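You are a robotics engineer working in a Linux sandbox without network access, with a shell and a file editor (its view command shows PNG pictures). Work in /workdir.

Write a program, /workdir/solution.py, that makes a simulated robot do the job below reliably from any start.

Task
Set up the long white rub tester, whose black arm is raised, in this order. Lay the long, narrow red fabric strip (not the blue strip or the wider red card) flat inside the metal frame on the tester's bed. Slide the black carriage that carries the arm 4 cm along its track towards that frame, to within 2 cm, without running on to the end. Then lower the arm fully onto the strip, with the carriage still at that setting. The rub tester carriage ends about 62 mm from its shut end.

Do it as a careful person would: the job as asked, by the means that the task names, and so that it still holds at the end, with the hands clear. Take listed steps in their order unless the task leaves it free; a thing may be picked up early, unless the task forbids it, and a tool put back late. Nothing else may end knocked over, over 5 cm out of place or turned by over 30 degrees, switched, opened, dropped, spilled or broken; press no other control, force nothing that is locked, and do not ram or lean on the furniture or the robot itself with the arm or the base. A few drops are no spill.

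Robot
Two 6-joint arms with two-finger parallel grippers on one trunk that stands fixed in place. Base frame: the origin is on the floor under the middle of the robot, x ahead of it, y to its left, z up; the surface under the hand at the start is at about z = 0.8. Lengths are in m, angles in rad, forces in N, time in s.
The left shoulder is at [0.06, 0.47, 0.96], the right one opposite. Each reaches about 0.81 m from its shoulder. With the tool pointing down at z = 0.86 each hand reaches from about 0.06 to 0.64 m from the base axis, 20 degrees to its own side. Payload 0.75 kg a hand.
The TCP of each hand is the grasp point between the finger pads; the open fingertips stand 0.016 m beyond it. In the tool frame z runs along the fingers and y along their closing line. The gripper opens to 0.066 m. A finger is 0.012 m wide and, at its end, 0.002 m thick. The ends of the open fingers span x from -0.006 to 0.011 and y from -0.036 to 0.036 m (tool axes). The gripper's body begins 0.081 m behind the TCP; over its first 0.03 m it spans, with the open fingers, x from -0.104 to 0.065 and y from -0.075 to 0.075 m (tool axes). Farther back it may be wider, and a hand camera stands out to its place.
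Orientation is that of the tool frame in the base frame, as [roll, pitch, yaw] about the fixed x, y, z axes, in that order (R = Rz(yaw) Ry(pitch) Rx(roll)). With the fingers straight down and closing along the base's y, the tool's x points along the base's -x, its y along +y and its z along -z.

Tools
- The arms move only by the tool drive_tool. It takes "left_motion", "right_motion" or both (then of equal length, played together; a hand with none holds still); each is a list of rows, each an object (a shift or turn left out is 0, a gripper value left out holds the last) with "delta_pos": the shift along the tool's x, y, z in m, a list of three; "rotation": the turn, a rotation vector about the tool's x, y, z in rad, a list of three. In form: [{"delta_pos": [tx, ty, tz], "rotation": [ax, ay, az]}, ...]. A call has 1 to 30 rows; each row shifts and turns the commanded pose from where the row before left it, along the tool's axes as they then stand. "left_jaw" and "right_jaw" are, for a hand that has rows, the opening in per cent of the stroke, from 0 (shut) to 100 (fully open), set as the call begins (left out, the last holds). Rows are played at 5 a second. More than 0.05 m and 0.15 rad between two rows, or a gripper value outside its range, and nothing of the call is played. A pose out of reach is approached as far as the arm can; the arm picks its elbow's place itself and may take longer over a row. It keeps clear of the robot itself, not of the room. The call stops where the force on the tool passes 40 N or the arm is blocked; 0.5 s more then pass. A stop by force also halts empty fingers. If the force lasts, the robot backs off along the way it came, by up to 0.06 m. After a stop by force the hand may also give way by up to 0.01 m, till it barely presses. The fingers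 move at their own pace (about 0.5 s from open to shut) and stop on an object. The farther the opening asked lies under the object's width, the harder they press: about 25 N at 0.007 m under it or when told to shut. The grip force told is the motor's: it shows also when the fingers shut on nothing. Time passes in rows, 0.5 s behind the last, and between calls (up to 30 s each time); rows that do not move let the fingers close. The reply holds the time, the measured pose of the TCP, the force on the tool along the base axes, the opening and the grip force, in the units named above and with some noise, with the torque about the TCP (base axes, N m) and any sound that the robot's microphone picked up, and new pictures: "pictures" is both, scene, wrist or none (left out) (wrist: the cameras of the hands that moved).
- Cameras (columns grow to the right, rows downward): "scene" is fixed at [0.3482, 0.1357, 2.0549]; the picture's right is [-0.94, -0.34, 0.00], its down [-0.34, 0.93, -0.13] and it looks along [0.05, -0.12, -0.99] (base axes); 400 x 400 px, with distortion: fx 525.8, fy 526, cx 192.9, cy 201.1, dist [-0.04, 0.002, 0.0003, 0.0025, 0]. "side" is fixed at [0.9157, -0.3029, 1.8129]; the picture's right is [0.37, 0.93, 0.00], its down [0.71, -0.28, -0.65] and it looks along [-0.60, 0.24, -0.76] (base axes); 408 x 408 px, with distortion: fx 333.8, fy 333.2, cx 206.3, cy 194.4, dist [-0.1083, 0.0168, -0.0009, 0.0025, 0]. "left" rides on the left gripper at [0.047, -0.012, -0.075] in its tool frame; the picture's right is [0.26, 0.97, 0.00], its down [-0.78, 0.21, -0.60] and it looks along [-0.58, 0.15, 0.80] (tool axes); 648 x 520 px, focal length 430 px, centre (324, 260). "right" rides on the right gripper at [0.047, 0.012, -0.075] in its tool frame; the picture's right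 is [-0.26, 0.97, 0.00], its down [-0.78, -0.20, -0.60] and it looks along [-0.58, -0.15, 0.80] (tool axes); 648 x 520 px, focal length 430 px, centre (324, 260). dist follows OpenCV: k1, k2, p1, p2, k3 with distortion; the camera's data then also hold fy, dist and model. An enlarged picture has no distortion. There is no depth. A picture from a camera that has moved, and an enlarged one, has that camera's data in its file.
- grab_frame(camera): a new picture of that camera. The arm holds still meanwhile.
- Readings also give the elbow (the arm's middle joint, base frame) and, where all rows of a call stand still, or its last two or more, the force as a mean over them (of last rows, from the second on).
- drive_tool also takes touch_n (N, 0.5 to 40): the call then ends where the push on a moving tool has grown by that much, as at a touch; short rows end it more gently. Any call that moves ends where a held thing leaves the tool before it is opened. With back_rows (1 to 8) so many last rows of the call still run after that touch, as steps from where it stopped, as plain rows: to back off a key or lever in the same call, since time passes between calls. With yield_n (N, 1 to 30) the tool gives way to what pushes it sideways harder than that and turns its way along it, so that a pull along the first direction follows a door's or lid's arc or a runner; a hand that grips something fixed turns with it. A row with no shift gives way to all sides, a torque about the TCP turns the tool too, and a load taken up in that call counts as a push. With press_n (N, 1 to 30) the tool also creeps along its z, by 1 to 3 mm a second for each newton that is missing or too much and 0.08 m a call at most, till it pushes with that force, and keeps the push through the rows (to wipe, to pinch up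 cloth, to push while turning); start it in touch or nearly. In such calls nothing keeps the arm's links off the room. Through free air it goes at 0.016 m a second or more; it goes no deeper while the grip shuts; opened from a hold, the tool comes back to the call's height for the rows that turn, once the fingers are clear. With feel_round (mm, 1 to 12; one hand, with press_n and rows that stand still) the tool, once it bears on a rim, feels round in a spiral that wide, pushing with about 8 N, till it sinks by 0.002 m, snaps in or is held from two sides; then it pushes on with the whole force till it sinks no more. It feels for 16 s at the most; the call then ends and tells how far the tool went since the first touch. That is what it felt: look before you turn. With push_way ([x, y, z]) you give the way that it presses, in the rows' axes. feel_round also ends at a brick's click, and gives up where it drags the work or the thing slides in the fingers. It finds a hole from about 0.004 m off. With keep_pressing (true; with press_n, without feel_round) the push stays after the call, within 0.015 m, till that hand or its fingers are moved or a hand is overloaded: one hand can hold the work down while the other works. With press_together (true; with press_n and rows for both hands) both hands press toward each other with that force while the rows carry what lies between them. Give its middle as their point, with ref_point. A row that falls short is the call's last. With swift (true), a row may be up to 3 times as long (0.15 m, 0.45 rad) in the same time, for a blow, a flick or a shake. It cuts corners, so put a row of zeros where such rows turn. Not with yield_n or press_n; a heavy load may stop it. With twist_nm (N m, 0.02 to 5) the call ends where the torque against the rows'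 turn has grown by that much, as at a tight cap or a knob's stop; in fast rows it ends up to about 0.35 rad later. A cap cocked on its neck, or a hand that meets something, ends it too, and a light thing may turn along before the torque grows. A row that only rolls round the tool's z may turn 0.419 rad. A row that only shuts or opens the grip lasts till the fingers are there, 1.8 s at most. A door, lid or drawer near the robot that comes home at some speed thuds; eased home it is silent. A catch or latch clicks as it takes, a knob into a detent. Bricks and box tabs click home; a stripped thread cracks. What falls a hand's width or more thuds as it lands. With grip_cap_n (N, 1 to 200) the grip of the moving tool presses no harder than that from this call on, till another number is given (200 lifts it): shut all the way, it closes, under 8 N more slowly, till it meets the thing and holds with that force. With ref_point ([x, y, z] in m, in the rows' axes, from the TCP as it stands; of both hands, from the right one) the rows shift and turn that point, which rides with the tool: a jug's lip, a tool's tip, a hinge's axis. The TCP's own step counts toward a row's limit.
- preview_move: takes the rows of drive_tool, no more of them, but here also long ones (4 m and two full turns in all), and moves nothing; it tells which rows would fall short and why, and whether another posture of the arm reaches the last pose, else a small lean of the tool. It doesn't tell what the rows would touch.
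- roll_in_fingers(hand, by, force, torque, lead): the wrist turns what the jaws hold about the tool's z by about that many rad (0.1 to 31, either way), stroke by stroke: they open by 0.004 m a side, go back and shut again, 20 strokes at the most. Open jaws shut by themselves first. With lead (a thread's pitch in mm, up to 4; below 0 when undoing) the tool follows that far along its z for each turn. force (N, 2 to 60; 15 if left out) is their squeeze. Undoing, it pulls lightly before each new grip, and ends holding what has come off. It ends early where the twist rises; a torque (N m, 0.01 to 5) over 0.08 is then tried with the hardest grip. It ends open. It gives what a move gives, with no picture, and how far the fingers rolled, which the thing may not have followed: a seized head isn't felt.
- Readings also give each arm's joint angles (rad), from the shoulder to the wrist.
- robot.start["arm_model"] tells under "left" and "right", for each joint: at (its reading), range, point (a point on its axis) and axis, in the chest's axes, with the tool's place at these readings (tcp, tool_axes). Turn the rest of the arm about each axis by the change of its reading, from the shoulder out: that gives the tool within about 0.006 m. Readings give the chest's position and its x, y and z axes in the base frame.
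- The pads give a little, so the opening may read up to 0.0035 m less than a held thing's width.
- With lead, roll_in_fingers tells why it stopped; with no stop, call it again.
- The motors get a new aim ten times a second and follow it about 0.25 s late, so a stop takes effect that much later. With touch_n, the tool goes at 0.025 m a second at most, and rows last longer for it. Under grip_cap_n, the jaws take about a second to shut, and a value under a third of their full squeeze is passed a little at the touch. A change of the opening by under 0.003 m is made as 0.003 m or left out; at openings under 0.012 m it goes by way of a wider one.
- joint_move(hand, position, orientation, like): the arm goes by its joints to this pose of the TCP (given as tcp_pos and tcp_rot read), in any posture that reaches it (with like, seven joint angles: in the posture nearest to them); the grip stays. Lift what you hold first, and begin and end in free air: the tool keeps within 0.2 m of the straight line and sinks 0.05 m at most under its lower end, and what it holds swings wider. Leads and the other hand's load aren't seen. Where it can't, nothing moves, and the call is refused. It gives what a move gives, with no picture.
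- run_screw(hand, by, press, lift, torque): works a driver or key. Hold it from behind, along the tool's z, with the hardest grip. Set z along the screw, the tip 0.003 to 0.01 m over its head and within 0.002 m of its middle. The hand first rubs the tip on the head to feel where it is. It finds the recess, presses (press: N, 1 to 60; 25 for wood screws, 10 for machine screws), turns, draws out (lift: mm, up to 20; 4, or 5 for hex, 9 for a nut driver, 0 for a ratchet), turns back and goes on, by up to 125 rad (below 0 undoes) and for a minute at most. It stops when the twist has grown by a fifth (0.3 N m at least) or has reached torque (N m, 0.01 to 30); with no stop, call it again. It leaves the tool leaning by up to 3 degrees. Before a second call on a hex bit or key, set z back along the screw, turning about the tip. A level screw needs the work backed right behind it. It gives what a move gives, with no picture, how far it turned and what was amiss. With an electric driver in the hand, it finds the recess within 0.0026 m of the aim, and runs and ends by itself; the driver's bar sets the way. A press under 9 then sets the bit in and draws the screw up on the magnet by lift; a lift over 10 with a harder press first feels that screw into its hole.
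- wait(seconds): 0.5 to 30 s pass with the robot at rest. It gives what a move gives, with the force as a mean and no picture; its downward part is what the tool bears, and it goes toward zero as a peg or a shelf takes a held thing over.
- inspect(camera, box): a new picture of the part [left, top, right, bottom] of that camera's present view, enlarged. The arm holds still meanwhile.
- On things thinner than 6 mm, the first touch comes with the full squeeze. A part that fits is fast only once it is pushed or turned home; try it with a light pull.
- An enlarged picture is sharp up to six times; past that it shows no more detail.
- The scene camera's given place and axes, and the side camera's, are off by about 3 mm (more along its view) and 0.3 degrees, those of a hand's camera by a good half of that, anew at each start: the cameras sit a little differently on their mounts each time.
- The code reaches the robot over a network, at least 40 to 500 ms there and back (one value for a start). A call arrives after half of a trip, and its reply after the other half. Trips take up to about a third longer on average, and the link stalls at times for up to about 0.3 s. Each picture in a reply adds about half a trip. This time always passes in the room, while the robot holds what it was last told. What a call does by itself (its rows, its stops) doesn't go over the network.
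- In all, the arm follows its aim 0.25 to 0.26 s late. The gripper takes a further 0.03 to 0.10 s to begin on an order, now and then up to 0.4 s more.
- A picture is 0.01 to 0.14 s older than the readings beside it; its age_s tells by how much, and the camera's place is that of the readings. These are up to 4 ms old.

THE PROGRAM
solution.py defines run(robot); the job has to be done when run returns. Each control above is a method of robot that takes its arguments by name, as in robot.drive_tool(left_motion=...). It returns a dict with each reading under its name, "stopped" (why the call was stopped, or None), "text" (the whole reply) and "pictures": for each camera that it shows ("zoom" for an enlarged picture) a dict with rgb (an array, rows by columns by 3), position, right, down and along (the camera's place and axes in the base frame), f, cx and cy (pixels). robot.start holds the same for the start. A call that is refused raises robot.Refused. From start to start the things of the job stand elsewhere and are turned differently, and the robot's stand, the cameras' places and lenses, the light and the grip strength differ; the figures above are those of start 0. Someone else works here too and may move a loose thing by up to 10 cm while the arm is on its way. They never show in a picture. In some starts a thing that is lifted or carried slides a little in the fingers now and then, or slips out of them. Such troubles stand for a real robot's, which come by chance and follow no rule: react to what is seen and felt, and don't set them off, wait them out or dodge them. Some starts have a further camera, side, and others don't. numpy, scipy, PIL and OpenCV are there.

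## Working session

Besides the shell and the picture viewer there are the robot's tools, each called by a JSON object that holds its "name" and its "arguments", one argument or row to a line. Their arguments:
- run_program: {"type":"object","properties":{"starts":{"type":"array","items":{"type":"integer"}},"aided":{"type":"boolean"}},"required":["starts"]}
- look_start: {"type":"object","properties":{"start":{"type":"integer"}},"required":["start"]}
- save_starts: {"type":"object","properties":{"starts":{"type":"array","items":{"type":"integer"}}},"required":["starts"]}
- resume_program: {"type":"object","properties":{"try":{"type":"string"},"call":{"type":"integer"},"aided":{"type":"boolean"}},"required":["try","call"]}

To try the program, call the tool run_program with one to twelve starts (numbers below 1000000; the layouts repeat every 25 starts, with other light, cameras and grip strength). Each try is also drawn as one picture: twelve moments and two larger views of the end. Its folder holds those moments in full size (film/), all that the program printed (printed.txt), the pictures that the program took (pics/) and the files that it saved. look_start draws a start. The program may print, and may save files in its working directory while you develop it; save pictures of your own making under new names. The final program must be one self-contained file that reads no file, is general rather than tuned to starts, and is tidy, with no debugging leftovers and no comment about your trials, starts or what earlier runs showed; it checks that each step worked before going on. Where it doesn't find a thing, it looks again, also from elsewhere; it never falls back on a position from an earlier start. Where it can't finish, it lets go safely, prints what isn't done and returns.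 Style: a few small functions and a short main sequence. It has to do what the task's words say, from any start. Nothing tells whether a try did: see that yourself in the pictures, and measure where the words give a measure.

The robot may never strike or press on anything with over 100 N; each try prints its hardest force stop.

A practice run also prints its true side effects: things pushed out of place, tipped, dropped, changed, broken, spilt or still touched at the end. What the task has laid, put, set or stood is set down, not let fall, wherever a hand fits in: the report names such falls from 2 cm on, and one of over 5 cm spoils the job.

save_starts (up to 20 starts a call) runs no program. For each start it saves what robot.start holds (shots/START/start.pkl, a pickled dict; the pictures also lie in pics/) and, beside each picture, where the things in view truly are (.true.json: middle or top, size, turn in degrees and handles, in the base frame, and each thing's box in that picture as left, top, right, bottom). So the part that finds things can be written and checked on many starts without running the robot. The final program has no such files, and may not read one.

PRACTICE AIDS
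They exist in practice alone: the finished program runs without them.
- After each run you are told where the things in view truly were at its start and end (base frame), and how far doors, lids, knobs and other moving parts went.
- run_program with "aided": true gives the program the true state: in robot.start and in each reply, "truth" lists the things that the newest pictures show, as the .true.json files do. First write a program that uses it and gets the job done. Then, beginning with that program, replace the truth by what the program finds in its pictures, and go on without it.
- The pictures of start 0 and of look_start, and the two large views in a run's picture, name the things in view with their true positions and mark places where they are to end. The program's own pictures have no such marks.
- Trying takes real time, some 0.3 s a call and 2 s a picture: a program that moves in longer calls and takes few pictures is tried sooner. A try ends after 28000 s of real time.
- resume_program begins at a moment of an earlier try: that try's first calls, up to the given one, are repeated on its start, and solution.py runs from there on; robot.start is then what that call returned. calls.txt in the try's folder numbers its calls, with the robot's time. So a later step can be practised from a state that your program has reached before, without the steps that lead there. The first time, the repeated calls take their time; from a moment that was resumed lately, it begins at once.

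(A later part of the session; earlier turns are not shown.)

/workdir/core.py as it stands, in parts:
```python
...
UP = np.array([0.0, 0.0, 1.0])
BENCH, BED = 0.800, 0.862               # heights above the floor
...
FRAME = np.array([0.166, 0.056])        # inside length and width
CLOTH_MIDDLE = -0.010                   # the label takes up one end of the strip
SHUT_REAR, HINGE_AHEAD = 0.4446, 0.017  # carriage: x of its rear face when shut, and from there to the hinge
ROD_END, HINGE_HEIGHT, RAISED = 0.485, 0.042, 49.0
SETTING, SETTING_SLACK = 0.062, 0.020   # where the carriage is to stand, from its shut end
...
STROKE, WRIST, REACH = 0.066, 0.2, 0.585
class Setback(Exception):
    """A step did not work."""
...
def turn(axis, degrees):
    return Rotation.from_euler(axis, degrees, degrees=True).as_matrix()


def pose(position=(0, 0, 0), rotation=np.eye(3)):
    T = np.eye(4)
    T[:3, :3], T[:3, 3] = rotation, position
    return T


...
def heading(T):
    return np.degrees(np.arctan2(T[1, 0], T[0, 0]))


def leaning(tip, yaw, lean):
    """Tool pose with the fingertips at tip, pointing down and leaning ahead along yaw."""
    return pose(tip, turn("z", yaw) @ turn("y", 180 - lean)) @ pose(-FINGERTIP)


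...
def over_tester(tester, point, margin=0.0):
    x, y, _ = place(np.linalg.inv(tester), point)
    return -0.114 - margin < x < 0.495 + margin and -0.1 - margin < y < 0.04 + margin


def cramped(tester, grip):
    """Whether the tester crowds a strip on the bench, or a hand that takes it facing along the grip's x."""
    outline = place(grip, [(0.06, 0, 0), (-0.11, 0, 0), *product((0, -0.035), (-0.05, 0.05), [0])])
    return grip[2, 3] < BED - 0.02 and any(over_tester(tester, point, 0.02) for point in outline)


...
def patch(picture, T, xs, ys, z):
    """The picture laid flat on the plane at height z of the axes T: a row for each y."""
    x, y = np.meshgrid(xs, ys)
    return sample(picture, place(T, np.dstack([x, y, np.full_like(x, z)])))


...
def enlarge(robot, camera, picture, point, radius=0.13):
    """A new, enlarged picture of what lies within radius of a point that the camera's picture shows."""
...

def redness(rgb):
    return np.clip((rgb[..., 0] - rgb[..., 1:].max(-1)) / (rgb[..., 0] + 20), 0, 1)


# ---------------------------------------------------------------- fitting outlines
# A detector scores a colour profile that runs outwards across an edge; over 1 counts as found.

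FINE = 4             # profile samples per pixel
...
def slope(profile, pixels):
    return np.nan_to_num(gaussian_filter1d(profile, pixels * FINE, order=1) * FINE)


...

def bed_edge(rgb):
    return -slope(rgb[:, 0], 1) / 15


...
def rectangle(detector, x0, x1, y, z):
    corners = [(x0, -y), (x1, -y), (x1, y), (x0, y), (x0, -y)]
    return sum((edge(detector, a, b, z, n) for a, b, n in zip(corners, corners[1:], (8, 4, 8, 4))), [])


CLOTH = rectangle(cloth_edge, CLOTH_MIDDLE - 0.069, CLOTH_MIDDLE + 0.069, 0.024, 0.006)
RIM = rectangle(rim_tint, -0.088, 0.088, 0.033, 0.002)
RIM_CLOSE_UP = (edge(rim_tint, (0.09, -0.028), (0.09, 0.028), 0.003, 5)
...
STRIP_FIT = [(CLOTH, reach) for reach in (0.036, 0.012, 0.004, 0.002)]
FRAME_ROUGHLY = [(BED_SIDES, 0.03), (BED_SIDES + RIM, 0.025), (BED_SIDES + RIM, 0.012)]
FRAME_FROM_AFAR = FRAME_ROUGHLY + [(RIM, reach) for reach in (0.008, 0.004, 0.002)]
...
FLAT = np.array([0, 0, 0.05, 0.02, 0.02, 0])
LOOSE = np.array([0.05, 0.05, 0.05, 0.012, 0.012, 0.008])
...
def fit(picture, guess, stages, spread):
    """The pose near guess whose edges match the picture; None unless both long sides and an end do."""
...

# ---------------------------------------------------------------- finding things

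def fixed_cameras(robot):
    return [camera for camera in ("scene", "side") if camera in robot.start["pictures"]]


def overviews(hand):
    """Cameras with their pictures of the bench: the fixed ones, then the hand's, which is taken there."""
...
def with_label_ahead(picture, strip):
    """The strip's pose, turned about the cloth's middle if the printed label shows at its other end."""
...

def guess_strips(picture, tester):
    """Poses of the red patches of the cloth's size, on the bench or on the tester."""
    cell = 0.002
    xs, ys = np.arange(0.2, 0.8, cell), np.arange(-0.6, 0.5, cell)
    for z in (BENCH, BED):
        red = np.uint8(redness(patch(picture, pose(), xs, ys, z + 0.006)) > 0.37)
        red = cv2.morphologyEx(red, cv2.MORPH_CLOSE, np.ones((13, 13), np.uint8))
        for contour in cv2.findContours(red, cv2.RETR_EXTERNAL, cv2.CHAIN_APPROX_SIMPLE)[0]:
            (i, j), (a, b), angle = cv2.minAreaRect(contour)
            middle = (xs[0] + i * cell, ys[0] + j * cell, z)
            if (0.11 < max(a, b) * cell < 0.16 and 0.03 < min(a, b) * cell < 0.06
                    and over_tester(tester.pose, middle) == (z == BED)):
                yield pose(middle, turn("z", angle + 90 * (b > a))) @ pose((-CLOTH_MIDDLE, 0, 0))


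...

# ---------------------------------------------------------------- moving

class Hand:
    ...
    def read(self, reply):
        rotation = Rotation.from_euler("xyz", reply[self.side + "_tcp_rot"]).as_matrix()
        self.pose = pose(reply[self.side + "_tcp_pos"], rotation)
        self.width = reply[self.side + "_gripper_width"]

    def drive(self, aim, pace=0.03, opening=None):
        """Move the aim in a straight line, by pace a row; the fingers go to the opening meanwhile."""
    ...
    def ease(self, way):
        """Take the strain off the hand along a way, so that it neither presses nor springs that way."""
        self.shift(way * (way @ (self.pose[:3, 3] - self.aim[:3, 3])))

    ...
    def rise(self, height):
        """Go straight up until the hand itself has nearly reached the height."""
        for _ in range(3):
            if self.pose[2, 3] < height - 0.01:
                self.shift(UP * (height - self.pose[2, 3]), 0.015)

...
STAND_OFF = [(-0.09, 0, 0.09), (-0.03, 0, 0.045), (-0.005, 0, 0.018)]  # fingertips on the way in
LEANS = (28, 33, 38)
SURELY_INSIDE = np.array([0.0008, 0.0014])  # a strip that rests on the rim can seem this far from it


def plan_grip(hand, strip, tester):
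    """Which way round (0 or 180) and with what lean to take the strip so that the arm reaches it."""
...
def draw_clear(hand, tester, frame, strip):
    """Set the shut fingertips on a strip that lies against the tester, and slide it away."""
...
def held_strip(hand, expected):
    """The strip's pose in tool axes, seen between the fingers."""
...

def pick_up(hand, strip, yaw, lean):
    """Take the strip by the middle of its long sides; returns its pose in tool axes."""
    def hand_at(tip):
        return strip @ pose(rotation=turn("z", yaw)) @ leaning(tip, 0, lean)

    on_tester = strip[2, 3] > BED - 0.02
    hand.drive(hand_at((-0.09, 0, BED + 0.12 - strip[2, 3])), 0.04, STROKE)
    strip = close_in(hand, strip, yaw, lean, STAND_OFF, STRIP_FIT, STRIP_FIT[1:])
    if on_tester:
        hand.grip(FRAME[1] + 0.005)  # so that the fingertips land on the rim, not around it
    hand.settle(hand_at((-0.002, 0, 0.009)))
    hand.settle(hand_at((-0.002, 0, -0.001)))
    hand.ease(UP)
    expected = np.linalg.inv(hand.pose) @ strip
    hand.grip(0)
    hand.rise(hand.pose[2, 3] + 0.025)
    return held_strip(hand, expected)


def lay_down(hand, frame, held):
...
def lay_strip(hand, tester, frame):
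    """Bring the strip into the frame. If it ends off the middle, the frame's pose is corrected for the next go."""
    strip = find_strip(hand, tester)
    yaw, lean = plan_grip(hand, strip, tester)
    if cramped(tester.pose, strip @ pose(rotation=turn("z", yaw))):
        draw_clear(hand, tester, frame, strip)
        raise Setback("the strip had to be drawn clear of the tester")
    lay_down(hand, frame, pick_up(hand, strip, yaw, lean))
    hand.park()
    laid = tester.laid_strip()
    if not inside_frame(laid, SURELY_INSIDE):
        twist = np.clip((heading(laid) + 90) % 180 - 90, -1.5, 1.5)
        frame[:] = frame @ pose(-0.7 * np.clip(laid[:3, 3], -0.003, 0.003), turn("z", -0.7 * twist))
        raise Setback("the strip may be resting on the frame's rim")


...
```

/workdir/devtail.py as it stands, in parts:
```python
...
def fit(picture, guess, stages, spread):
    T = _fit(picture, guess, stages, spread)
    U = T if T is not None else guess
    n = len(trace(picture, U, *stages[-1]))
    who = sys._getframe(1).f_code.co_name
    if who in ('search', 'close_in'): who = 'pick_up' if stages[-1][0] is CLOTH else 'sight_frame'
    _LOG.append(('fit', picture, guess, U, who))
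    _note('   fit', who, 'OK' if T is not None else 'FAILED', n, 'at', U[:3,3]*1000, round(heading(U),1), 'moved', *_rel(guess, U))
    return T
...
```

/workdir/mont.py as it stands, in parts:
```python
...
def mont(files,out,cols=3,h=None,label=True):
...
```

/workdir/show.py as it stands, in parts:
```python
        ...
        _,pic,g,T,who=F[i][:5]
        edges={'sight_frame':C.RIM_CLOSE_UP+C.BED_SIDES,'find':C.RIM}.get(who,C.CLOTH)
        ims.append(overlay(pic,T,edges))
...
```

```bash
cd /workdir && python3 - <<'E'
s=open('core.py').read()
old='''    hand.ease(UP)
    expected'''
new='''    if not on_tester:
        hand.ease(UP)
    expected'''
assert old in s
open('core.py','w').write(s.replace(old,new))
E
cp core.py core_v6.py; cat drop.py; cat resume_shim.py; cat mont.py; sed -n 30,48p runs/036_start62/calls.txt | cut -c1-150
```

```text
# ---- dev only: let the strip fall near the tester's edge, several times
_lay = lay_down; _n = [0]
def lay_down(hand, frame, held):
    rng = np.random.default_rng(int(abs(frame[0,3]) * 1e7) % 100000 + _n[0]); _n[0] += 1
    if _n[0] > 3: return _lay(hand, frame, held)
    yaw = 0 if held[0, 0] < 0 else 180
    y, a = [(rng.uniform(0.07, 0.1), rng.uniform(-20, 5)), (rng.uniform(0.06, 0.1), rng.uniform(-70, -30)), (rng.uniform(0.03, 0.07), rng.uniform(-30, 0))][_n[0]-1]
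    hand.rise(BED + 0.06)
    hand.drive(frame @ pose((0, y, 0.06), turn("z", yaw + a)) @ np.linalg.inv(held))
    hand.grip(STROKE)
    raise Setback(f"DROP y={y:.3f} a={a:.0f}")
def slide_carriage(*a): pass
def lower_arm(*a): pass

def slide_carriage(*a): pass
def lower_arm(*a): pass
_run0 = run
def run(robot):
    robot.start["pictures"] = {"scene": grab(robot, "scene")}
    _run0(robot)
import sys,cv2,numpy as np
def mont(files,out,cols=3,h=None,label=True):
    ims=[cv2.imread(f) if isinstance(f,str) else f for f in files]
    H=h or max(i.shape[0] for i in ims)
    ims=[cv2.resize(i,(int(i.shape[1]*H/i.shape[0]),H),interpolation=cv2.INTER_AREA if i.shape[0]>H else cv2.INTER_CUBIC) for i in ims]
    W=max(i.shape[1] for i in ims)
    ims=[np.pad(i,((0,0),(0,W-i.shape[1]),(0,0))) for i in ims]
    for i,f in zip(ims,files):
        if label and isinstance(f,str): cv2.putText(i,'/'.join(f.split('/')[-3::2]),(4,14),0,0.45,(0,255,255),1)
    while len(ims)%cols: ims.append(np.zeros_like(ims[0]))
    cv2.imwrite(out,np.vstack([np.hstack(ims[i:i+cols]) for i in range(0,len(ims),cols)]))
if __name__=='__main__':
    mont(sys.argv[4:],sys.argv[1],int(sys.argv[2]),int(sys.argv[3]))
30 47.1 s drive_tool
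31 48.9 s drive_tool
32 50.9 s drive_tool
33 55.1 s drive_tool
34 55.3 s grab_frame
35 55.9 s grab_frame
36 59.8 s drive_tool
37 60.1 s grab_frame
38 62.3 s drive_tool
39 62.6 s grab_frame
40 64.2 s drive_tool
41 68.1 s drive_tool
42 68.4 s grab_frame
43 68.9 s grab_frame
44 72.8 s drive_tool
45 73.1 s grab_frame
46 75.3 s drive_tool
47 75.6 s grab_frame
48 77.2 s drive_tool
```

```bash
cd /workdir && python3 - <<'E'
import cv2
from mont import mont
d='runs/036_start62/pics/'
a=cv2.imread(d+'042_scene.png'); b=cv2.imread(d+'043_side.png')
mont([cv2.resize(a[180:340,120:320],None,fx=3,fy=3,interpolation=cv2.INTER_CUBIC),b,cv2.imread(d+'045_right.png'),cv2.imread(d+'048_right.png')],'v/a.png',2,480)
E
```

```text
(no output)
```

View /workdir/v/a.png

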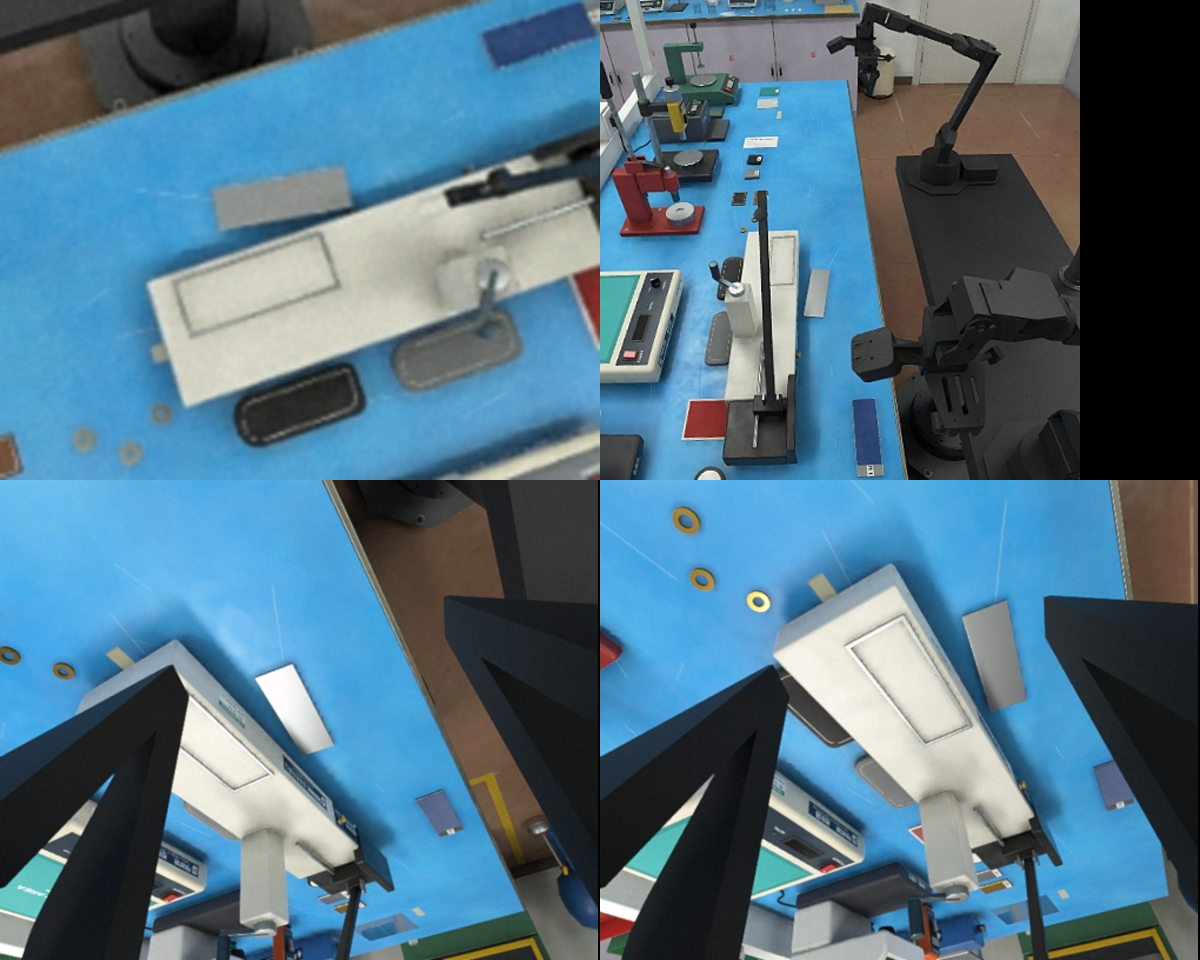

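```bash
cd /workdir && python3 - <<'E'
s=open('core.py').read()
def sub(old,new):
    global s
    assert s.count(old)==1,old
    s=s.replace(old,new)

sub('''CLOTH_MIDDLE = -0.010                   # the label takes up one end of the strip
''','''CLOTH_MIDDLE = -0.010                   # the label takes up one end of the strip
END_GRIP = -0.060                       # where the strip is taken to turn it over
''')
sub('''def redness(rgb):
    return np.clip((rgb[..., 0] - rgb[..., 1:].max(-1)) / (rgb[..., 0] + 20), 0, 1)
''','''def redness(rgb):
    return np.clip((rgb[..., 0] - rgb[..., 1:].max(-1)) / (rgb[..., 0] + 20), 0, 1)


def blueness(rgb):
    return np.clip((rgb[..., 2] - rgb[..., 0]) / (rgb[..., 2] + 20), 0, 1)
''')
sub('''def bed_edge(rgb):''','''def back_edge(rgb):
    return slope(blueness(rgb), 1) / 0.03


def bed_edge(rgb):''')
sub('''RIM = rectangle(''','''BACK = rectangle(back_edge, -0.08 - END_GRIP, 0.08 - END_GRIP, 0.025, 0.004)
RIM = rectangle(''')
sub('''FRAME_ROUGHLY = ''','''BACK_FIT = [(BACK, reach) for _, reach in STRIP_FIT]
FRAME_ROUGHLY = ''')
a=s.index('def guess_strips'); b=s.index('# ---------------------------------------------------------------- moving')
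s=s[:a]+'''def from_above(picture, z):
    return patch(picture, pose(), MAP_X, MAP_Y, z + 0.006)


def strip_shapes(mask, z):
    """Poses of those patches in a mask of the map that have about the strip's size."""
    mask = cv2.morphologyEx(np.uint8(mask), cv2.MORPH_CLOSE, np.ones((13, 13), np.uint8))
    for contour in cv2.findContours(mask, cv2.RETR_EXTERNAL, cv2.CHAIN_APPROX_SIMPLE)[0]:
        (i, j), (a, b), angle = cv2.minAreaRect(contour)
        if 0.11 < max(a, b) * CELL < 0.175 and 0.03 < min(a, b) * CELL < 0.06:
            yield pose((MAP_X[0] + i * CELL, MAP_Y[0] + j * CELL, z), turn("z", angle + 90 * (b > a)))


def guess_strips(picture, tester):
    """Poses of the red patches of the cloth's size, on the bench or on the tester."""
    for z in (BENCH, BED):
        for cloth in strip_shapes(redness(from_above(picture, z)) > 0.37, z):
            if over_tester(tester.pose, cloth[:3, 3]) == (z == BED):
                yield cloth @ pose((-CLOTH_MIDDLE, 0, 0))


def guess_backs(picture, first_picture):
    """Poses of the grey patches of the strip's size that have appeared on the bench: its back is bare metal."""
    now, before = from_above(picture, BENCH), from_above(first_picture, BENCH)
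    return strip_shapes((np.abs(now - before).max(-1) > 30) & (redness(now) < 0.2) & (blueness(now) < 0.3), BENCH)


def find_strip(hand, tester):
    """The red strip's pose and whether it lies face up, from a fixed camera or else from the hand's."""
    for camera, picture in overviews(hand):
        for guess in guess_strips(picture, tester):
            close = enlarge(hand.robot, camera, picture, guess[:3, 3])
            strip = fit(close, guess, STRIP_FIT, LOOSE if camera == hand.side else FLAT)
            if strip is not None:
                return with_label_ahead(close, strip), True
            if cramped(tester.pose, guess):  # it may lean on the tester, and has to be drawn clear anyway
                return guess, True
        if camera != hand.side:
            for guess in guess_backs(picture, hand.robot.start["pictures"][camera]):
                return guess, False
    raise Setback("the red strip is not to be seen")


'''+s[b:]
sub('''# ---------------------------------------------------------------- finding things

''','''# ---------------------------------------------------------------- finding things

CELL = 0.002
MAP_X, MAP_Y = np.arange(0.2, 0.8, CELL), np.arange(-0.6, 0.5, CELL)  # the part of the bench within reach


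''')
sub('''def pick_up(hand, strip, yaw, lean):
    """Take the strip by the middle of its long sides; returns its pose in tool axes."""''',
'''def pick_up(hand, strip, yaw, lean, stages):
    """Take the strip by its long sides; returns the pose that it should then have in tool axes."""''')
sub("STAND_OFF, STRIP_FIT, STRIP_FIT[1:])","STAND_OFF, stages, stages[1:])")
sub('''    return held_strip(hand, expected)

''','''    return expected


def turn_over(hand, tester, end):
    """Take a strip that lies face down by its end, stand it on the other, and lay it over like a page."""
    pick_up(hand, end, 0, LEANS[-1], BACK_FIT)
    hand.rise(BENCH + 0.16)
    for x, height, yaw, lean in PAGE_TURN:
        hand.drive(tester.pose @ leaning((x, 0.15, BENCH - BED + height), yaw, lean), 0.015)

''')
sub('''def lay_down(hand, frame, held):
    """Carry the held strip over the frame, lower it in and let go."""
''','''def lay_down(hand, frame, expected):
    """Carry the held strip over the frame, lower it in and let go."""
    held = held_strip(hand, expected)
''')
sub('''LEANS = (28, 33, 38)
''','''LEANS = (28, 33, 38)
PAGE_TURN = [(0, 0.22, -90, 0), (0, 0.22, 180, -40), (0, 0.16, 180, -70),  # x, height, yaw and lean of the hand
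             (0, 0.135, 180, -70), (-0.05, 0.1, 180, -55), (-0.085, 0.04, 180, -30)]
''')
sub('''    strip = find_strip(hand, tester)
    yaw, lean = plan_grip(hand, strip, tester)
    if cramped(tester.pose, strip @ pose(rotation=turn("z", yaw))):
        draw_clear(hand, tester, frame, strip)
        raise Setback("the strip had to be drawn clear of the tester")
    lay_down(hand, frame, pick_up(hand, strip, yaw, lean))
''','''    strip, face_up = find_strip(hand, tester)
    yaw, lean = plan_grip(hand, strip, tester)
    grip = strip @ pose(rotation=turn("z", yaw)) @ pose((0 if face_up else END_GRIP, 0, 0))
    if cramped(tester.pose, grip):
        draw_clear(hand, tester, frame, strip)
        raise Setback("the strip had to be drawn clear of the tester")
    if not face_up:
        turn_over(hand, tester, grip)
        raise Setback("the strip had to be turned face up")
    lay_down(hand, frame, pick_up(hand, strip, yaw, lean, STRIP_FIT))
''')
open('core.py','w').write(s)
E
sed -i "s/who = 'pick_up' if stages\[-1\]\[0\] is CLOTH else 'sight_frame'/who = 'pick_up' if stages[-1][0] is CLOTH else 'back' if stages[-1][0] is BACK else 'sight_frame'/" devtail.py
sed -i "s/'find':C.RIM/'find':C.RIM,'back':C.BACK/" show.py
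cat > drop1.py <<'E'

# ---- dev only: let the strip fall once over the tester's edge
_lay = lay_down; _n = [0]
def lay_down(hand, frame, held):
    rng = np.random.default_rng(int(abs(frame[0,3]) * 1e7) % 100000 + _n[0]); _n[0] += 1
    if _n[0] > 1: return _lay(hand, frame, held)
    held = held_strip(hand, held)
    yaw = 0 if held[0, 0] < 0 else 180
    y, a = rng.uniform(0.043, 0.066), rng.uniform(-20, 5)
    hand.rise(BED + 0.06)
    hand.drive(frame @ pose((0, y + 0.05, 0.06), turn("z", yaw + a)) @ np.linalg.inv(held))
    hand.drive(frame @ pose((0, y, 0.06), turn("z", yaw + a)) @ np.linalg.inv(held))
    hand.grip(STROKE)
    raise Setback(f"DROP y={y:.3f} a={a:.0f}")
def slide_carriage(*a): pass
def lower_arm(*a): pass
_insist = insist
def insist(times, *a): return _insist(min(times, 7), *a)
E
python3 - <<'E'
import pickle,numpy as np,core as C
L=pickle.load(open('/workdir/runs/036_start62/log.pkl','rb'))
P=[l[2]['pictures'] for l in L if l[0]=='grab_frame']
first=[p['scene'] for p in P if 'scene' in p]
for g in C.guess_backs(first[2],first[0]): print(g[:3,3],C.heading(g))
E
cat core.py devtail.py drop1.py > solution.py
```

```text
[ 0.46245639 -0.02365314  0.8       ] 82.23483276367188
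```

{"name": "run_program", "arguments": {
  "starts": [62,1,2,4,5,6]
}}

```text
start 62: the program ran to its end; ended at 138 s after 84 calls; force stops 0; side effects: strip was dropped, not set down; picture: runs/037_start62/film.png
truly, at the start (base frame, m): rub specimen middle [0.414, 0.06, 0.803], turned 47.0 degrees; rub tester bed top [0.55, -0.085, 0.862], turned -90.0 degrees; rub tester carriage middle [0.558, 0.321, 0.878], slid to 0.0216 (shut 0.0, open 0.102); rub tester arm middle [0.55, 0.182, 1.066], turned to 49.2 degrees (shut -1.0, open 50.0); rub specimen middle [0.37, 0.358, 0.803], turned 90.0 degrees
truly, at the end (base frame, m): rub specimen middle [0.469, -0.095, 0.803], turned 100.0 degrees; rub tester bed top [0.55, -0.085, 0.862], turned -90.0 degrees; rub tester carriage middle [0.558, 0.321, 0.878], slid to 0.0216 (shut 0.0, open 0.102); rub tester arm middle [0.55, 0.182, 1.066], turned to 49.2 degrees (shut -1.0, open 50.0); rub specimen middle [0.37, 0.358, 0.803], turned 90.0 degrees
truly, parts that move: rub tester carriage slides from 0 (shut) to 102 (open) mm: 21.6 at the start, 21.6 to 21.6 on the way, 21.6 at the end; rub tester arm turns from -1 (shut) to 50 (open) degrees: 49.2 at the start, 49.2 to 49.2 on the way, 49.2 at the end; eyelet press ram slides from 0 (shut) to 42 (open) mm: -0 at the start, -0 to -0 on the way, -0 at the end; rub tester crank turns from 0 (shut) to 360 (open) degrees: 55.1 at the start, 55.1 to 55.1 on the way, 55.1 at the end; needle detector sense dial turns from 0 (shut) to 60 (open) degrees: 0 at the start, 0 to 0 on the way, 0 at the end; rub tester counter zero button slides from 0 (shut) to 3 (open) mm: -0 at the start, -0 to -0 on the way, -0 at the end; inspection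 bench second door turns from 0 (shut) to 100 (open) degrees: 0 at the start, 0 to 0 on the way, 0 at the end
Beginning lay_strip again: DROP y=0.052 a=4
Beginning lay_strip again: the red strip is not to be seen
Beginning lay_strip again: the red strip is not to be seen
Beginning lay_strip again: the red strip is not to be seen
Beginning lay_strip again: the red strip is not to be seen
Beginning lay_strip again: the red strip is not to be seen
Not done: lay the strip in the frame, slide the carriage, lower the arm (the red strip is not to be seen).

start 1: the program ran to its end; ended at 130 s after 85 calls; force stops 0; side effects: strip was dropped, not set down; picture: runs/037_start1/film.png
truly, at the start (base frame, m): rub specimen middle [0.352, -0.139, 0.803], turned -79.0 degrees; rub tester bed top [0.55, -0.135, 0.862], turned -90.0 degrees; rub tester carriage middle [0.558, 0.271, 0.878], slid to 0.0216 (shut 0.0, open 0.102); rub tester arm middle [0.55, 0.132, 1.066], turned to 49.2 degrees (shut -1.0, open 50.0)
truly, at the end (base frame, m): rub specimen middle [0.47, -0.141, 0.803], turned -82.0 degrees; rub tester bed top [0.55, -0.135, 0.862], turned -90.0 degrees; rub tester carriage middle [0.558, 0.271, 0.878], slid to 0.0216 (shut 0.0, open 0.102); rub tester arm middle [0.55, 0.132, 1.066], turned to 49.2 degrees (shut -1.0, open 50.0)
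truly, parts that move: rub tester carriage slides from 0 (shut) to 102 (open) mm: 21.6 at the start, 21.6 to 21.6 on the way, 21.6 at the end; rub tester arm turns from -1 (shut) to 50 (open) degrees: 49.2 at the start, 49.2 to 49.2 on the way, 49.2 at the end; eyelet press ram slides from 0 (shut) to 42 (open) mm: -0 at the start, -0 to -0 on the way, -0 at the end; rub tester crank turns from 0 (shut) to 360 (open) degrees: 55.1 at the start, 55.1 to 55.1 on the way, 55.1 at the end; needle detector sense dial turns from 0 (shut) to 60 (open) degrees: 0 at the start, 0 to 0 on the way, 0 at the end; rub tester counter zero button slides from 0 (shut) to 3 (open) mm: -0 at the start, -0 to -0 on the way, -0 at the end
Beginning lay_strip again: DROP y=0.048 a=-1
Beginning lay_strip again: the red strip is not to be seen
Beginning lay_strip again: the red strip is not to be seen
Beginning lay_strip again: the red strip is not to be seen
Beginning lay_strip again: the red strip is not to be seen
Beginning lay_strip again: the red strip is not to be seen
Not done: lay the strip in the frame, slide the carriage, lower the arm (the red strip is not to be seen).

start 2: the program ran to its end; ended at 172 s after 117 calls; force stops 0; side effects: none; picture: runs/037_start2/film.png
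truly, at the start (base frame, m): rub specimen middle [0.377, -0.124, 0.803], turned 62.0 degrees; rub tester bed top [0.55, -0.135, 0.862], turned -90.0 degrees; rub tester carriage middle [0.558, 0.271, 0.878], slid to 0.0216 (shut 0.0, open 0.102); rub tester arm middle [0.55, 0.132, 1.066], turned to 49.2 degrees (shut -1.0, open 50.0)
truly, at the end (base frame, m): rub specimen middle [0.55, -0.135, 0.865], turned 90.0 degrees; rub tester bed top [0.55, -0.135, 0.862], turned -90.0 degrees; rub tester carriage middle [0.558, 0.271, 0.878], slid to 0.0216 (shut 0.0, open 0.102); rub tester arm middle [0.55, 0.132, 1.066], turned to 49.2 degrees (shut -1.0, open 50.0)
truly, parts that move: rub tester carriage slides from 0 (shut) to 102 (open) mm: 21.6 at the start, 21.6 to 21.6 on the way, 21.6 at the end; rub tester arm turns from -1 (shut) to 50 (open) degrees: 49.2 at the start, 49.2 to 49.2 on the way, 49.2 at the end; eyelet press ram slides from 0 (shut) to 42 (open) mm: -0 at the start, -0 to -0 on the way, -0 at the end; rub tester crank turns from 0 (shut) to 360 (open) degrees: 55.1 at the start, 55.1 to 55.1 on the way, 55.1 at the end; needle detector sense dial turns from 0 (shut) to 60 (open) degrees: 0 at the start, 0 to 0 on the way, 0 at the end; rub tester counter zero button slides from 0 (shut) to 3 (open) mm: -0 at the start, -0 to -0 on the way, -0 at the end; inspection bench second door turns from 0 (shut) to 100 (open) degrees: 0 at the start, 0 to 0 on the way, 0 at the end
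Beginning lay_strip again: DROP y=0.054 a=-17
Beginning lay_strip again: the strip had to be drawn clear of the tester
Beginning lay_strip again: stopped in row 4 (right hand): the held thing left the tool; the commanded pose is now the measured one
Not done: keep the carriage at its setting. The carriage stands at 21 mm.

start 4: the program ran to its end; ended at 143 s after 96 calls; force stops 0; side effects: none; picture: runs/037_start4/film.png
truly, at the start (base frame, m): rub specimen middle [0.402, -0.171, 0.803], turned 65.0 degrees; rub tester bed top [0.55, -0.135, 0.862], turned -90.0 degrees; rub tester carriage middle [0.558, 0.271, 0.878], slid to 0.0216 (shut 0.0, open 0.102); rub tester arm middle [0.55, 0.132, 1.066], turned to 49.2 degrees (shut -1.0, open 50.0)
truly, at the end (base frame, m): rub specimen middle [0.55, -0.134, 0.865], turned 90.0 degrees; rub tester bed top [0.55, -0.135, 0.862], turned -90.0 degrees; rub tester carriage middle [0.558, 0.271, 0.878], slid to 0.0216 (shut 0.0, open 0.102); rub tester arm middle [0.55, 0.132, 1.066], turned to 49.2 degrees (shut -1.0, open 50.0)
truly, parts that move: rub tester carriage slides from 0 (shut) to 102 (open) mm: 21.6 at the start, 21.6 to 21.6 on the way, 21.6 at the end; rub tester arm turns from -1 (shut) to 50 (open) degrees: 49.2 at the start, 49.2 to 49.2 on the way, 49.2 at the end; eyelet press ram slides from 0 (shut) to 42 (open) mm: -0 at the start, -0 to -0 on the way, -0 at the end; rub tester crank turns from 0 (shut) to 360 (open) degrees: 55.1 at the start, 55.1 to 55.1 on the way, 55.1 at the end; needle detector sense dial turns from 0 (shut) to 60 (open) degrees: 0 at the start, 0 to 0 on the way, 0 at the end; rub tester counter zero button slides from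 0 (shut) to 3 (open) mm: -0 at the start, -0 to -0 on the way, -0 at the end
Beginning lay_strip again: DROP y=0.061 a=-9
Beginning lay_strip again: the strip had to be drawn clear of the tester
Not done: keep the carriage at its setting. The carriage stands at 22 mm.

start 5: the program ran to its end; ended at 228 s after 129 calls; force stops 0; side effects: strip was dropped, not set down; picture: runs/037_start5/film.png
truly, at the start (base frame, m): rub specimen middle [0.335, -0.147, 0.803], turned 76.0 degrees; rub tester bed top [0.55, -0.135, 0.862], turned -90.0 degrees; rub tester carriage middle [0.558, 0.271, 0.878], slid to 0.0216 (shut 0.0, open 0.102); rub tester arm middle [0.55, 0.132, 1.066], turned to 49.2 degrees (shut -1.0, open 50.0)
truly, at the end (base frame, m): rub specimen middle [0.45, -0.118, 0.803], turned 82.0 degrees; rub tester bed top [0.55, -0.135, 0.862], turned -90.0 degrees; rub tester carriage middle [0.558, 0.271, 0.878], slid to 0.0216 (shut 0.0, open 0.102); rub tester arm middle [0.55, 0.132, 1.066], turned to 49.2 degrees (shut -1.0, open 50.0)
truly, parts that move: rub tester carriage slides from 0 (shut) to 102 (open) mm: 21.6 at the start, 21.6 to 21.6 on the way, 21.6 at the end; rub tester arm turns from -1 (shut) to 50 (open) degrees: 49.2 at the start, 49.2 to 49.2 on the way, 49.2 at the end; eyelet press ram slides from 0 (shut) to 42 (open) mm: -0 at the start, -0 to -0 on the way, -0 at the end; rub tester crank turns from 0 (shut) to 360 (open) degrees: 55.1 at the start, 55.1 to 55.1 on the way, 55.1 at the end; needle detector sense dial turns from 0 (shut) to 60 (open) degrees: 0 at the start, 0 to 0 on the way, 0 at the end; rub tester counter zero button slides from 0 (shut) to 3 (open) mm: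 -0 at the start, -0 to -0 on the way, -0 at the end
Beginning lay_strip again: stopped in row 4 (right hand): the held thing left the tool; the commanded pose is now the measured one
Beginning lay_strip again: stopped in row 7 (right hand): the held thing left the tool; the commanded pose is now the measured one
Beginning lay_strip again: the strip had to be drawn clear of the tester
Beginning lay_strip again: stopped in row 7 (right hand): the held thing left the tool; the commanded pose is now the measured one
Beginning lay_strip again: the strip had to be drawn clear of the tester
Beginning lay_strip again: the strip had to be drawn clear of the tester
Not done: lay the strip in the frame, slide the carriage, lower the arm (the strip had to be drawn clear of the tester).

start 6: the program ran to its end; ended at 158 s after 100 calls; force stops 0; side effects: none; picture: runs/037_start6/film.png
truly, at the start (base frame, m): rub specimen middle [0.363, -0.157, 0.803], turned 79.0 degrees; rub tester bed top [0.55, -0.135, 0.862], turned -90.0 degrees; rub tester carriage middle [0.558, 0.271, 0.878], slid to 0.0216 (shut 0.0, open 0.102); rub tester arm middle [0.55, 0.132, 1.066], turned to 49.2 degrees (shut -1.0, open 50.0)
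truly, at the end (base frame, m): rub specimen middle [0.55, -0.135, 0.865], turned 90.0 degrees; rub tester bed top [0.55, -0.135, 0.862], turned -90.0 degrees; rub tester carriage middle [0.558, 0.271, 0.878], slid to 0.0216 (shut 0.0, open 0.102); rub tester arm middle [0.55, 0.132, 1.066], turned to 49.2 degrees (shut -1.0, open 50.0)
truly, parts that move: rub tester carriage slides from 0 (shut) to 102 (open) mm: 21.6 at the start, 21.6 to 21.6 on the way, 21.6 at the end; rub tester arm turns from -1 (shut) to 50 (open) degrees: 49.2 at the start, 49.2 to 49.2 on the way, 49.2 at the end; eyelet press ram slides from 0 (shut) to 42 (open) mm: -0 at the start, -0 to -0 on the way, -0 at the end; rub tester crank turns from 0 (shut) to 360 (open) degrees: 55.1 at the start, 55.1 to 55.1 on the way, 55.1 at the end; needle detector sense dial turns from 0 (shut) to 60 (open) degrees: 0 at the start, 0 to 0 on the way, 0 at the end; rub tester counter zero button slides from 0 (shut) to 3 (open) mm: -0 at the start, -0 to -0 on the way, -0 at the end
Beginning lay_strip again: the hand's camera does not find it where it was
Beginning lay_strip again: stopped in row 6 (right hand): the held thing left the tool; the commanded pose is now the measured one
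Beginning lay_strip again: stopped in row 4 (right hand): the held thing left the tool; the commanded pose is now the measured one
Not done: keep the carriage at its setting. The carriage stands at 21 mm.
```

```bash
cd /workdir && cat > v_back.py <<'E'
import pickle,sys,numpy as np,core as C,cv2
from mont import mont
ims=[]
for r in sys.argv[1:]:
    L=pickle.load(open(f'runs/{r}/log.pkl','rb'))
    P=[l[2]['pictures']['scene'] for l in L if l[0]=='grab_frame' and 'scene' in l[2]['pictures']]
    for p in P[2:][:3 if r.endswith('t5') else 1]+P[-1:]*r.endswith('t5'):
        now,before=C.from_above(p,C.BENCH),C.from_above(P[0],C.BENCH)
        m=(np.abs(now-before).max(-1)>30)&(C.redness(now)<.2)&(C.blueness(now)<.3)
        a=np.uint8(np.nan_to_num(now))[...,::-1].copy(); b=a.copy(); b[m]=(0,255,0)
        ims.append(np.hstack([a[150:350,60:190],b[150:350,60:190]]))
        print(r,p['position'].round(2),[(g[:2,3].round(3),round(C.heading(g))) for g in C.guess_backs(p,P[0])])
mont(ims,'v/a.png',3,330)
E
python3 v_back.py 037_start62 037_start1 037_start5
```

```text
037_start62 [ 0.6  -0.15  2.02] []
037_start1 [0.6  0.03 2.02] []
037_start5 [ 0.61 -0.17  2.  ] [(array([ 0.337, -0.145]), 76)]
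037_start5 [ 0.61 -0.17  2.  ] [(array([ 0.453, -0.139]), 90)]
037_start5 [ 0.61 -0.17  2.  ] [(array([ 0.41 , -0.068]), 72)]
037_start5 [ 0.61 -0.17  2.  ] [(array([ 0.456, -0.115]), 82)]
```

View /workdir/v/a.png

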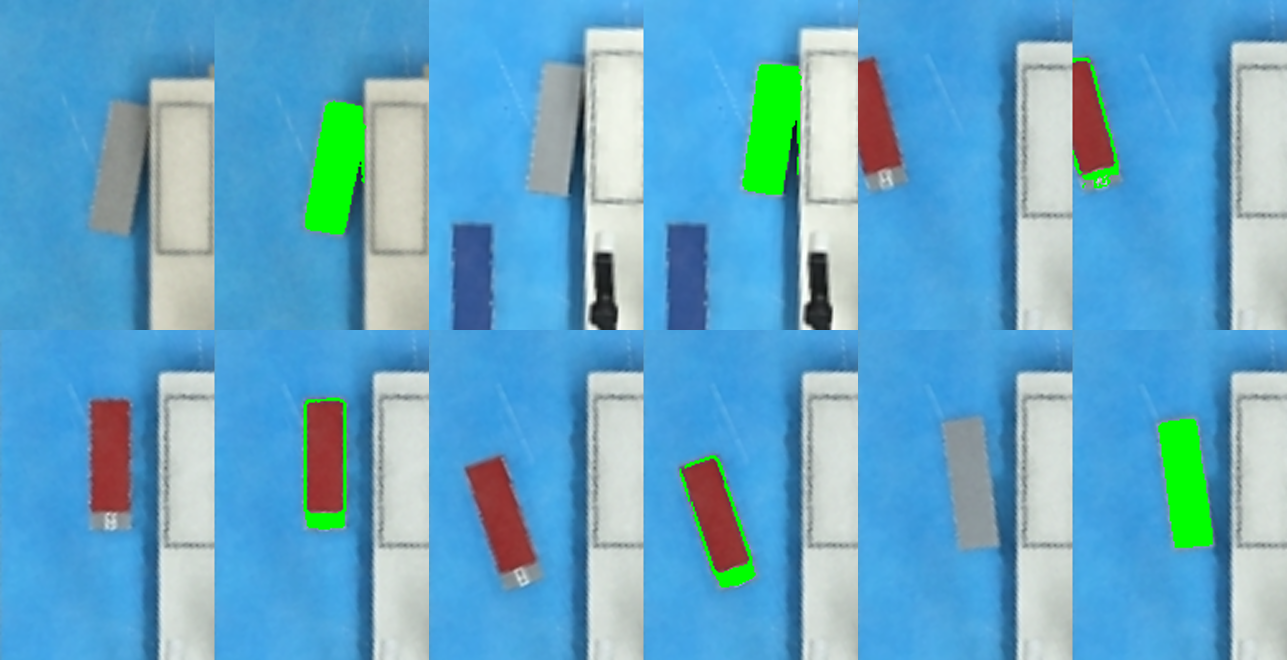

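```bash
cd /workdir && grep -n "draw_clear\|touch_down\|find_strip" runs/037_start5/notes.txt | cut -c1-150; grep -n "draw_clear\|touch_down\|find_strip" runs/037_start4/notes.txt | cut -c1-150;python3 - <<'E'
import pickle,numpy as np,core as C
L=pickle.load(open('/workdir/runs/037_start5/log.pkl','rb'))
P=[l[2]['pictures']['scene'] for l in L if l[0]=='grab_frame' and 'scene' in l[2]['pictures']]
for p in P[1:]: print([(g[:2,3].round(3),round(C.heading(g))) for g in C.guess_backs(p,P[0])])
E
```

```text
13:   fit find_strip OK 24 at [ 343.  -142.8  800. ] 76.1 moved [ 3.9 -0.1  0. ] [0.  0.  0.1]
31:   fit find_strip OK 24 at [ 337.5 -149.6  800. ] 75.4 moved [2.8 0.8 0. ] [0.  0.  0.6]
52:   fit find_strip OK 24 at [ 454.4 -137.4  800. ] 89.9 moved [ 1.2 -0.3  0. ] [ 0.   0.  -1.1]
53:57 r draw_clear 500 t 89.7 [ 446. -147.  969.] miss [-0.2 -3.2  2.5] [-0.3 -0.1 -0.6] F [-13. -14.  -1.] w 0.0 
54:58 r draw_clear 501 t 92.9 [ 438. -147.  879.] miss [3.4 4.1 5.9] [ 0.8 -0.9 -0.2] F [3. 4. 6.] w 0.0 
55:59 r draw_clear 501 t 94.2 [ 438. -147.  879.] miss [-0.4  0.3 -0.9] [ 0.2 -0.3  0. ] F [4. 4. 6.] w 0.0 
56:60 r touch_down 452 t 95.5 [ 435. -148.  866.] miss [3.  1.3 7.7] [ 0.6 -1.1 -0.2] F [4. 3. 7.] w 0.0 
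57:61 r touch_down 452 t 96.8 [ 435. -148.  861.] miss [2.9 1.6 8.4] [ 0.6 -1.  -0.2] F [2. 3. 7.] w 0.0 
58:62 r touch_down 452 t 98.1 [ 435. -148.  856.] miss [3.2 2.1 7.8] [ 0.5 -0.9 -0.2] F [0. 1. 6.] w 0.0 
59:63 r touch_down 452 t 99.4 [ 435. -148.  851.] miss [3.7 2.3 8.6] [ 0.6 -1.1 -0.2] F [2. 3. 7.] w 0.0 
60:64 r touch_down 452 t 100.8 [ 435. -148.  846.] miss [3.8 2.5 8.6] [ 0.6 -1.1 -0.2] F [4. 2. 6.] w 0.0 
61:65 r touch_down 452 t 102.1 [ 435. -148.  841.] miss [3.7 2.7 8.9] [ 0.6 -1.1 -0.2] F [2. 2. 6.] w 0.0 
62:66 r touch_down 452 t 103.4 [ 435. -148.  836.] miss [3.3 2.7 8.7] [ 0.6 -1.1 -0.2] F [3. 4. 6.] w 0.0 
63:67 r touch_down 452 t 104.7 [ 435. -148.  831.] miss [3.9 3.  9.3] [ 0.6 -1.1 -0.1] F [3. 3. 7.] w 0.0 
64:68 r touch_down 452 t 106.0 [ 435. -148.  826.] miss [3.9 2.8 8.3] [ 0.5 -1.1 -0. ] F [3. 5. 6.] w 0.0 
65:69 r touch_down 452 t 107.3 [ 435. -148.  821.] miss [3.6 2.4 8.8] [ 0.6 -1.1 -0.1] F [3. 4. 6.] w 0.0 
66:70 r touch_down 452 t 108.6 [ 435. -148.  816.] miss [3.6 2.5 8.2] [ 0.5 -1.  -0.2] F [1. 2. 6.] w 0.0 
67:71 r touch_down 452 t 109.9 [ 435. -148.  811.] miss [ 4.8  2.9 11.9] [ 0.7 -1.4  0. ] F [-2.  1. 12.] w 0.0 
68:72 r draw_clear 503 t 113.4 [ 365. -148.  811.] miss [14.5  1.9 12.3] [ 1.  -2.3 -0.5] F [16. 11.  9.] w 0.0 
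69:73 r draw_clear 504 t 115.6 [ 365. -148.  851.] miss [  0.2  -4.2 -12. ] [-1.3  0.2 -0.3] F [  3.   2. -12.] w 0.0 
73:   fit find_strip OK 24 at [411.3 -66.5 800. ] 71.5 moved [ 1.4 -0.1  0. ] [ 0.   0.  -0.4]
94:100 r draw_clear 500 t 161.6 [ 449. -124.  969.] miss [-3.4 -1.8  8.1] [-0.1 -0.4 -0.5] F [-12. -15.  -3.] w 0.0 
95:101 r draw_clear 501 t 164.7 [ 441. -124.  879.] miss [6.  3.9 5.5] [ 0.9 -0.9 -0.4] F [2. 3. 6.] w 0.0 
96:102 r draw_clear 501 t 166.0 [ 441. -124.  879.] miss [ 0.4 -0.1 -1.9] [-0.  -0.2 -0.1] F [5. 4. 6.] w 0.0 
97:103 r touch_down 452 t 167.3 [ 438. -126.  862.] miss [ 3.   2.8 13. ] [ 0.8 -1.2 -0.5] F [4. 4. 6.] w 0.0 
98:104 r draw_clear 503 t 170.8 [ 368. -126.  862.] miss [ 2.2 -0.3 -6.5] [-1.1 -0.  -0.5] F [11. 17. -4.] w 0.0 
99:105 r draw_clear 504 t 172.9 [ 368. -126.  902.] miss [-0.2 -2.4 -9.5] [-1.4  0.2 -0.5] F [  1.  -2. -10.] w 0.0 
103:110 r draw_clear 500 t 184.6 [ 448. -124.  969.] miss [-2.5 -0.8  6.7] [ 0.1 -0.5 -0.3] F [-12. -15.  -3.] w 0.0 
104:111 r draw_clear 501 t 187.7 [ 440. -124.  879.] miss [5.8 3.7 7. ] [ 0.5 -0.8 -0. ] F [3. 2. 6.] w 0.0 
105:112 r draw_clear 501 t 189.0 [ 440. -124.  879.] miss [ 0.9 -0.7 -1.5] [-0.  -0.2 -0.3] F [5. 5. 5.] w 0.0 
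106:113 r touch_down 452 t 190.3 [ 437. -127.  862.] miss [ 4.1  2.9 13.5] [ 0.8 -1.3 -0.4] F [4. 3. 6.] w 0.0 
107:114 r draw_clear 503 t 193.8 [ 367. -127.  862.] miss [ 3.   0.9 -6. ] [-1.1 -0.1 -0.4] F [10. 14. -4.] w 0.0 
108:115 r draw_clear 504 t 195.9 [ 367. -127.  902.] miss [-0.7 -2.9 -9.9] [-1.4  0.1 -0.3] F [  1.  -1. -10.] w 0.0 
112:120 r draw_clear 500 t 207.5 [ 448. -124.  969.] miss [-3.  -2.5  8. ] [ 0.1 -0.4 -0.4] F [-11. -14.  -2.] w 0.0 
113:121 r draw_clear 501 t 210.6 [ 440. -124.  879.] miss [6.3 5.6 6.1] [ 0.7 -1.1 -0.3] F [2. 3. 6.] w 0.0 
114:122 r draw_clear 501 t 211.9 [ 440. -124.  879.] miss [-0.9 -0.8 -4.7] [-0.4 -0.   0. ] F [6. 8. 2.] w 0.0 
115:123 r touch_down 452 t 213.2 [ 437. -127.  862.] miss [ 2.6  3.  10.5] [ 0.4 -1.1 -0.3] F [4. 5. 5.] w 0.0 
116:124 r touch_down 452 t 214.5 [ 437. -127.  857.] miss [ 3.4  3.9 13.9] [ 0.7 -1.3 -0.4] F [3. 3. 6.] w 0.0 
117:125 r draw_clear 503 t 218.0 [ 367. -127.  857.] miss [ 1.5 -0.7 -5.5] [-1.1 -0.2 -0.4] F [10. 16. -5.] w 0.0 
118:126 r draw_clear 504 t 220.1 [ 367. -127.  897.] miss [-0.3 -3.3 -9.9] [-1.6  0.  -0.3] F [ -1.  -1. -10.] w 0.0 
13:   fit find_strip OK 24 at [ 399.1 -171.6  800. ] 65.6 moved [1.  0.6 0. ] [ 0.   0.  -0.3]
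36:   fit find_strip OK 24 at [ 480. -132.  800.] 90.3 moved [1.2 1.  0. ] [ 0.   0.  -0.8]
37:40 r draw_clear 500 t 58.3 [ 482. -133.  969.] miss [-2.  -2.1 -2.6] [-0.9  0.4 -0. ] F [-12. -14.  -2.] w 0.0 
38:41 r draw_clear 501 t 61.1 [ 474. -133.  879.] miss [4.  1.2 6. ] [ 0.2 -0.6 -0.3] F [2. 2. 6.] w 0.0 
39:42 r draw_clear 501 t 62.4 [ 474. -133.  879.] miss [ 1.  -0.8 -0.7] [ 0.  -0.2  0. ] F [2. 2. 6.] w 0.0 
40:43 r touch_down 452 t 63.6 [ 472. -132.  871.] miss [ 2.2 -1.5  2.9] [-0.3 -0.4 -0. ] F [2. 2. 5.] w 0.0 
41:44 r touch_down 452 t 64.9 [ 472. -132.  866.] miss [ 2.8 -1.   2.9] [-0.4 -0.4 -0.1] F [1. 1. 5.] w 0.0 
42:45 r touch_down 452 t 66.1 [ 472. -132.  861.] miss [ 2.9 -1.1  2. ] [-0.4 -0.4 -0.1] F [2. 3. 7.] w 0.0 
43:46 r touch_down 452 t 67.4 [ 472. -132.  856.] miss [ 3.1 -0.5  2.4] [-0.4 -0.4  0. ] F [1. 2. 6.] w 0.0 
44:47 r touch_down 452 t 68.7 [ 472. -132.  851.] miss [ 3.2 -0.4  2.6] [-0.3 -0.4 -0. ] F [2. 2. 7.] w 0.0 
45:48 r touch_down 452 t 69.9 [ 472. -132.  846.] miss [ 3.1 -0.8  3.1] [-0.3 -0.4 -0. ] F [3. 2. 6.] w 0.0 
46:49 r touch_down 452 t 71.2 [ 472. -132.  841.] miss [ 3.  -0.6  3.4] [-0.3 -0.4  0.1] F [2. 2. 6.] w 0.0 
47:50 r touch_down 452 t 72.4 [ 472. -132.  836.] miss [ 2.6 -0.8  3.5] [-0.4 -0.4  0. ] F [3. 2. 6.] w 0.0 
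48:51 r touch_down 452 t 73.7 [ 472. -132.  831.] miss [ 2.8 -0.8  2.7] [-0.5 -0.3  0.1] F [0. 2. 5.] w 0.0 
49:52 r touch_down 452 t 74.9 [ 472. -132.  826.] miss [ 2.8 -1.1  2.7] [-0.4 -0.4 -0.1] F [3. 2. 5.] w 0.0 
50:53 r touch_down 452 t 76.2 [ 472. -132.  821.] miss [ 3.  -1.   3.8] [-0.4 -0.5  0. ] F [-0. -1.  8.] w 0.0 
51:54 r touch_down 452 t 77.4 [ 472. -132.  816.] miss [ 3.9 -0.2  8.5] [-0.2 -0.9  0. ] F [ 0.  1. 12.] w 0.0 
52:55 r touch_down 452 t 78.7 [ 472. -132.  811.] miss [ 4.6  0.8 13.6] [-0.1 -1.3  0.1] F [-2.  0. 16.] w 0.0 
53:56 r draw_clear 503 t 82.1 [ 402. -132.  811.] miss [16.1 -0.5 13.3] [ 0.5 -2.2 -0.2] F [16. 10. 12.] w 0.0 
54:57 r draw_clear 504 t 84.2 [ 402. -132.  851.] miss [ -1.   -6.7 -19.1] [-2.4  0.9 -0. ] F [ 1.  1. -8.] w 0.0 
58:   fit find_strip OK 24 at [ 412.8 -136.8  800. ] 84.4 moved [1.5 0.2 0. ] [ 0.   0.  -0.2]
[]
[(array([ 0.337, -0.145]), 76)]
[(array([ 0.453, -0.139]), 90)]
[(array([ 0.41 , -0.068]), 72)]
[(array([ 0.457, -0.115]), 83)]
[(array([ 0.456, -0.115]), 82)]
[(array([ 0.456, -0.115]), 82)]
```

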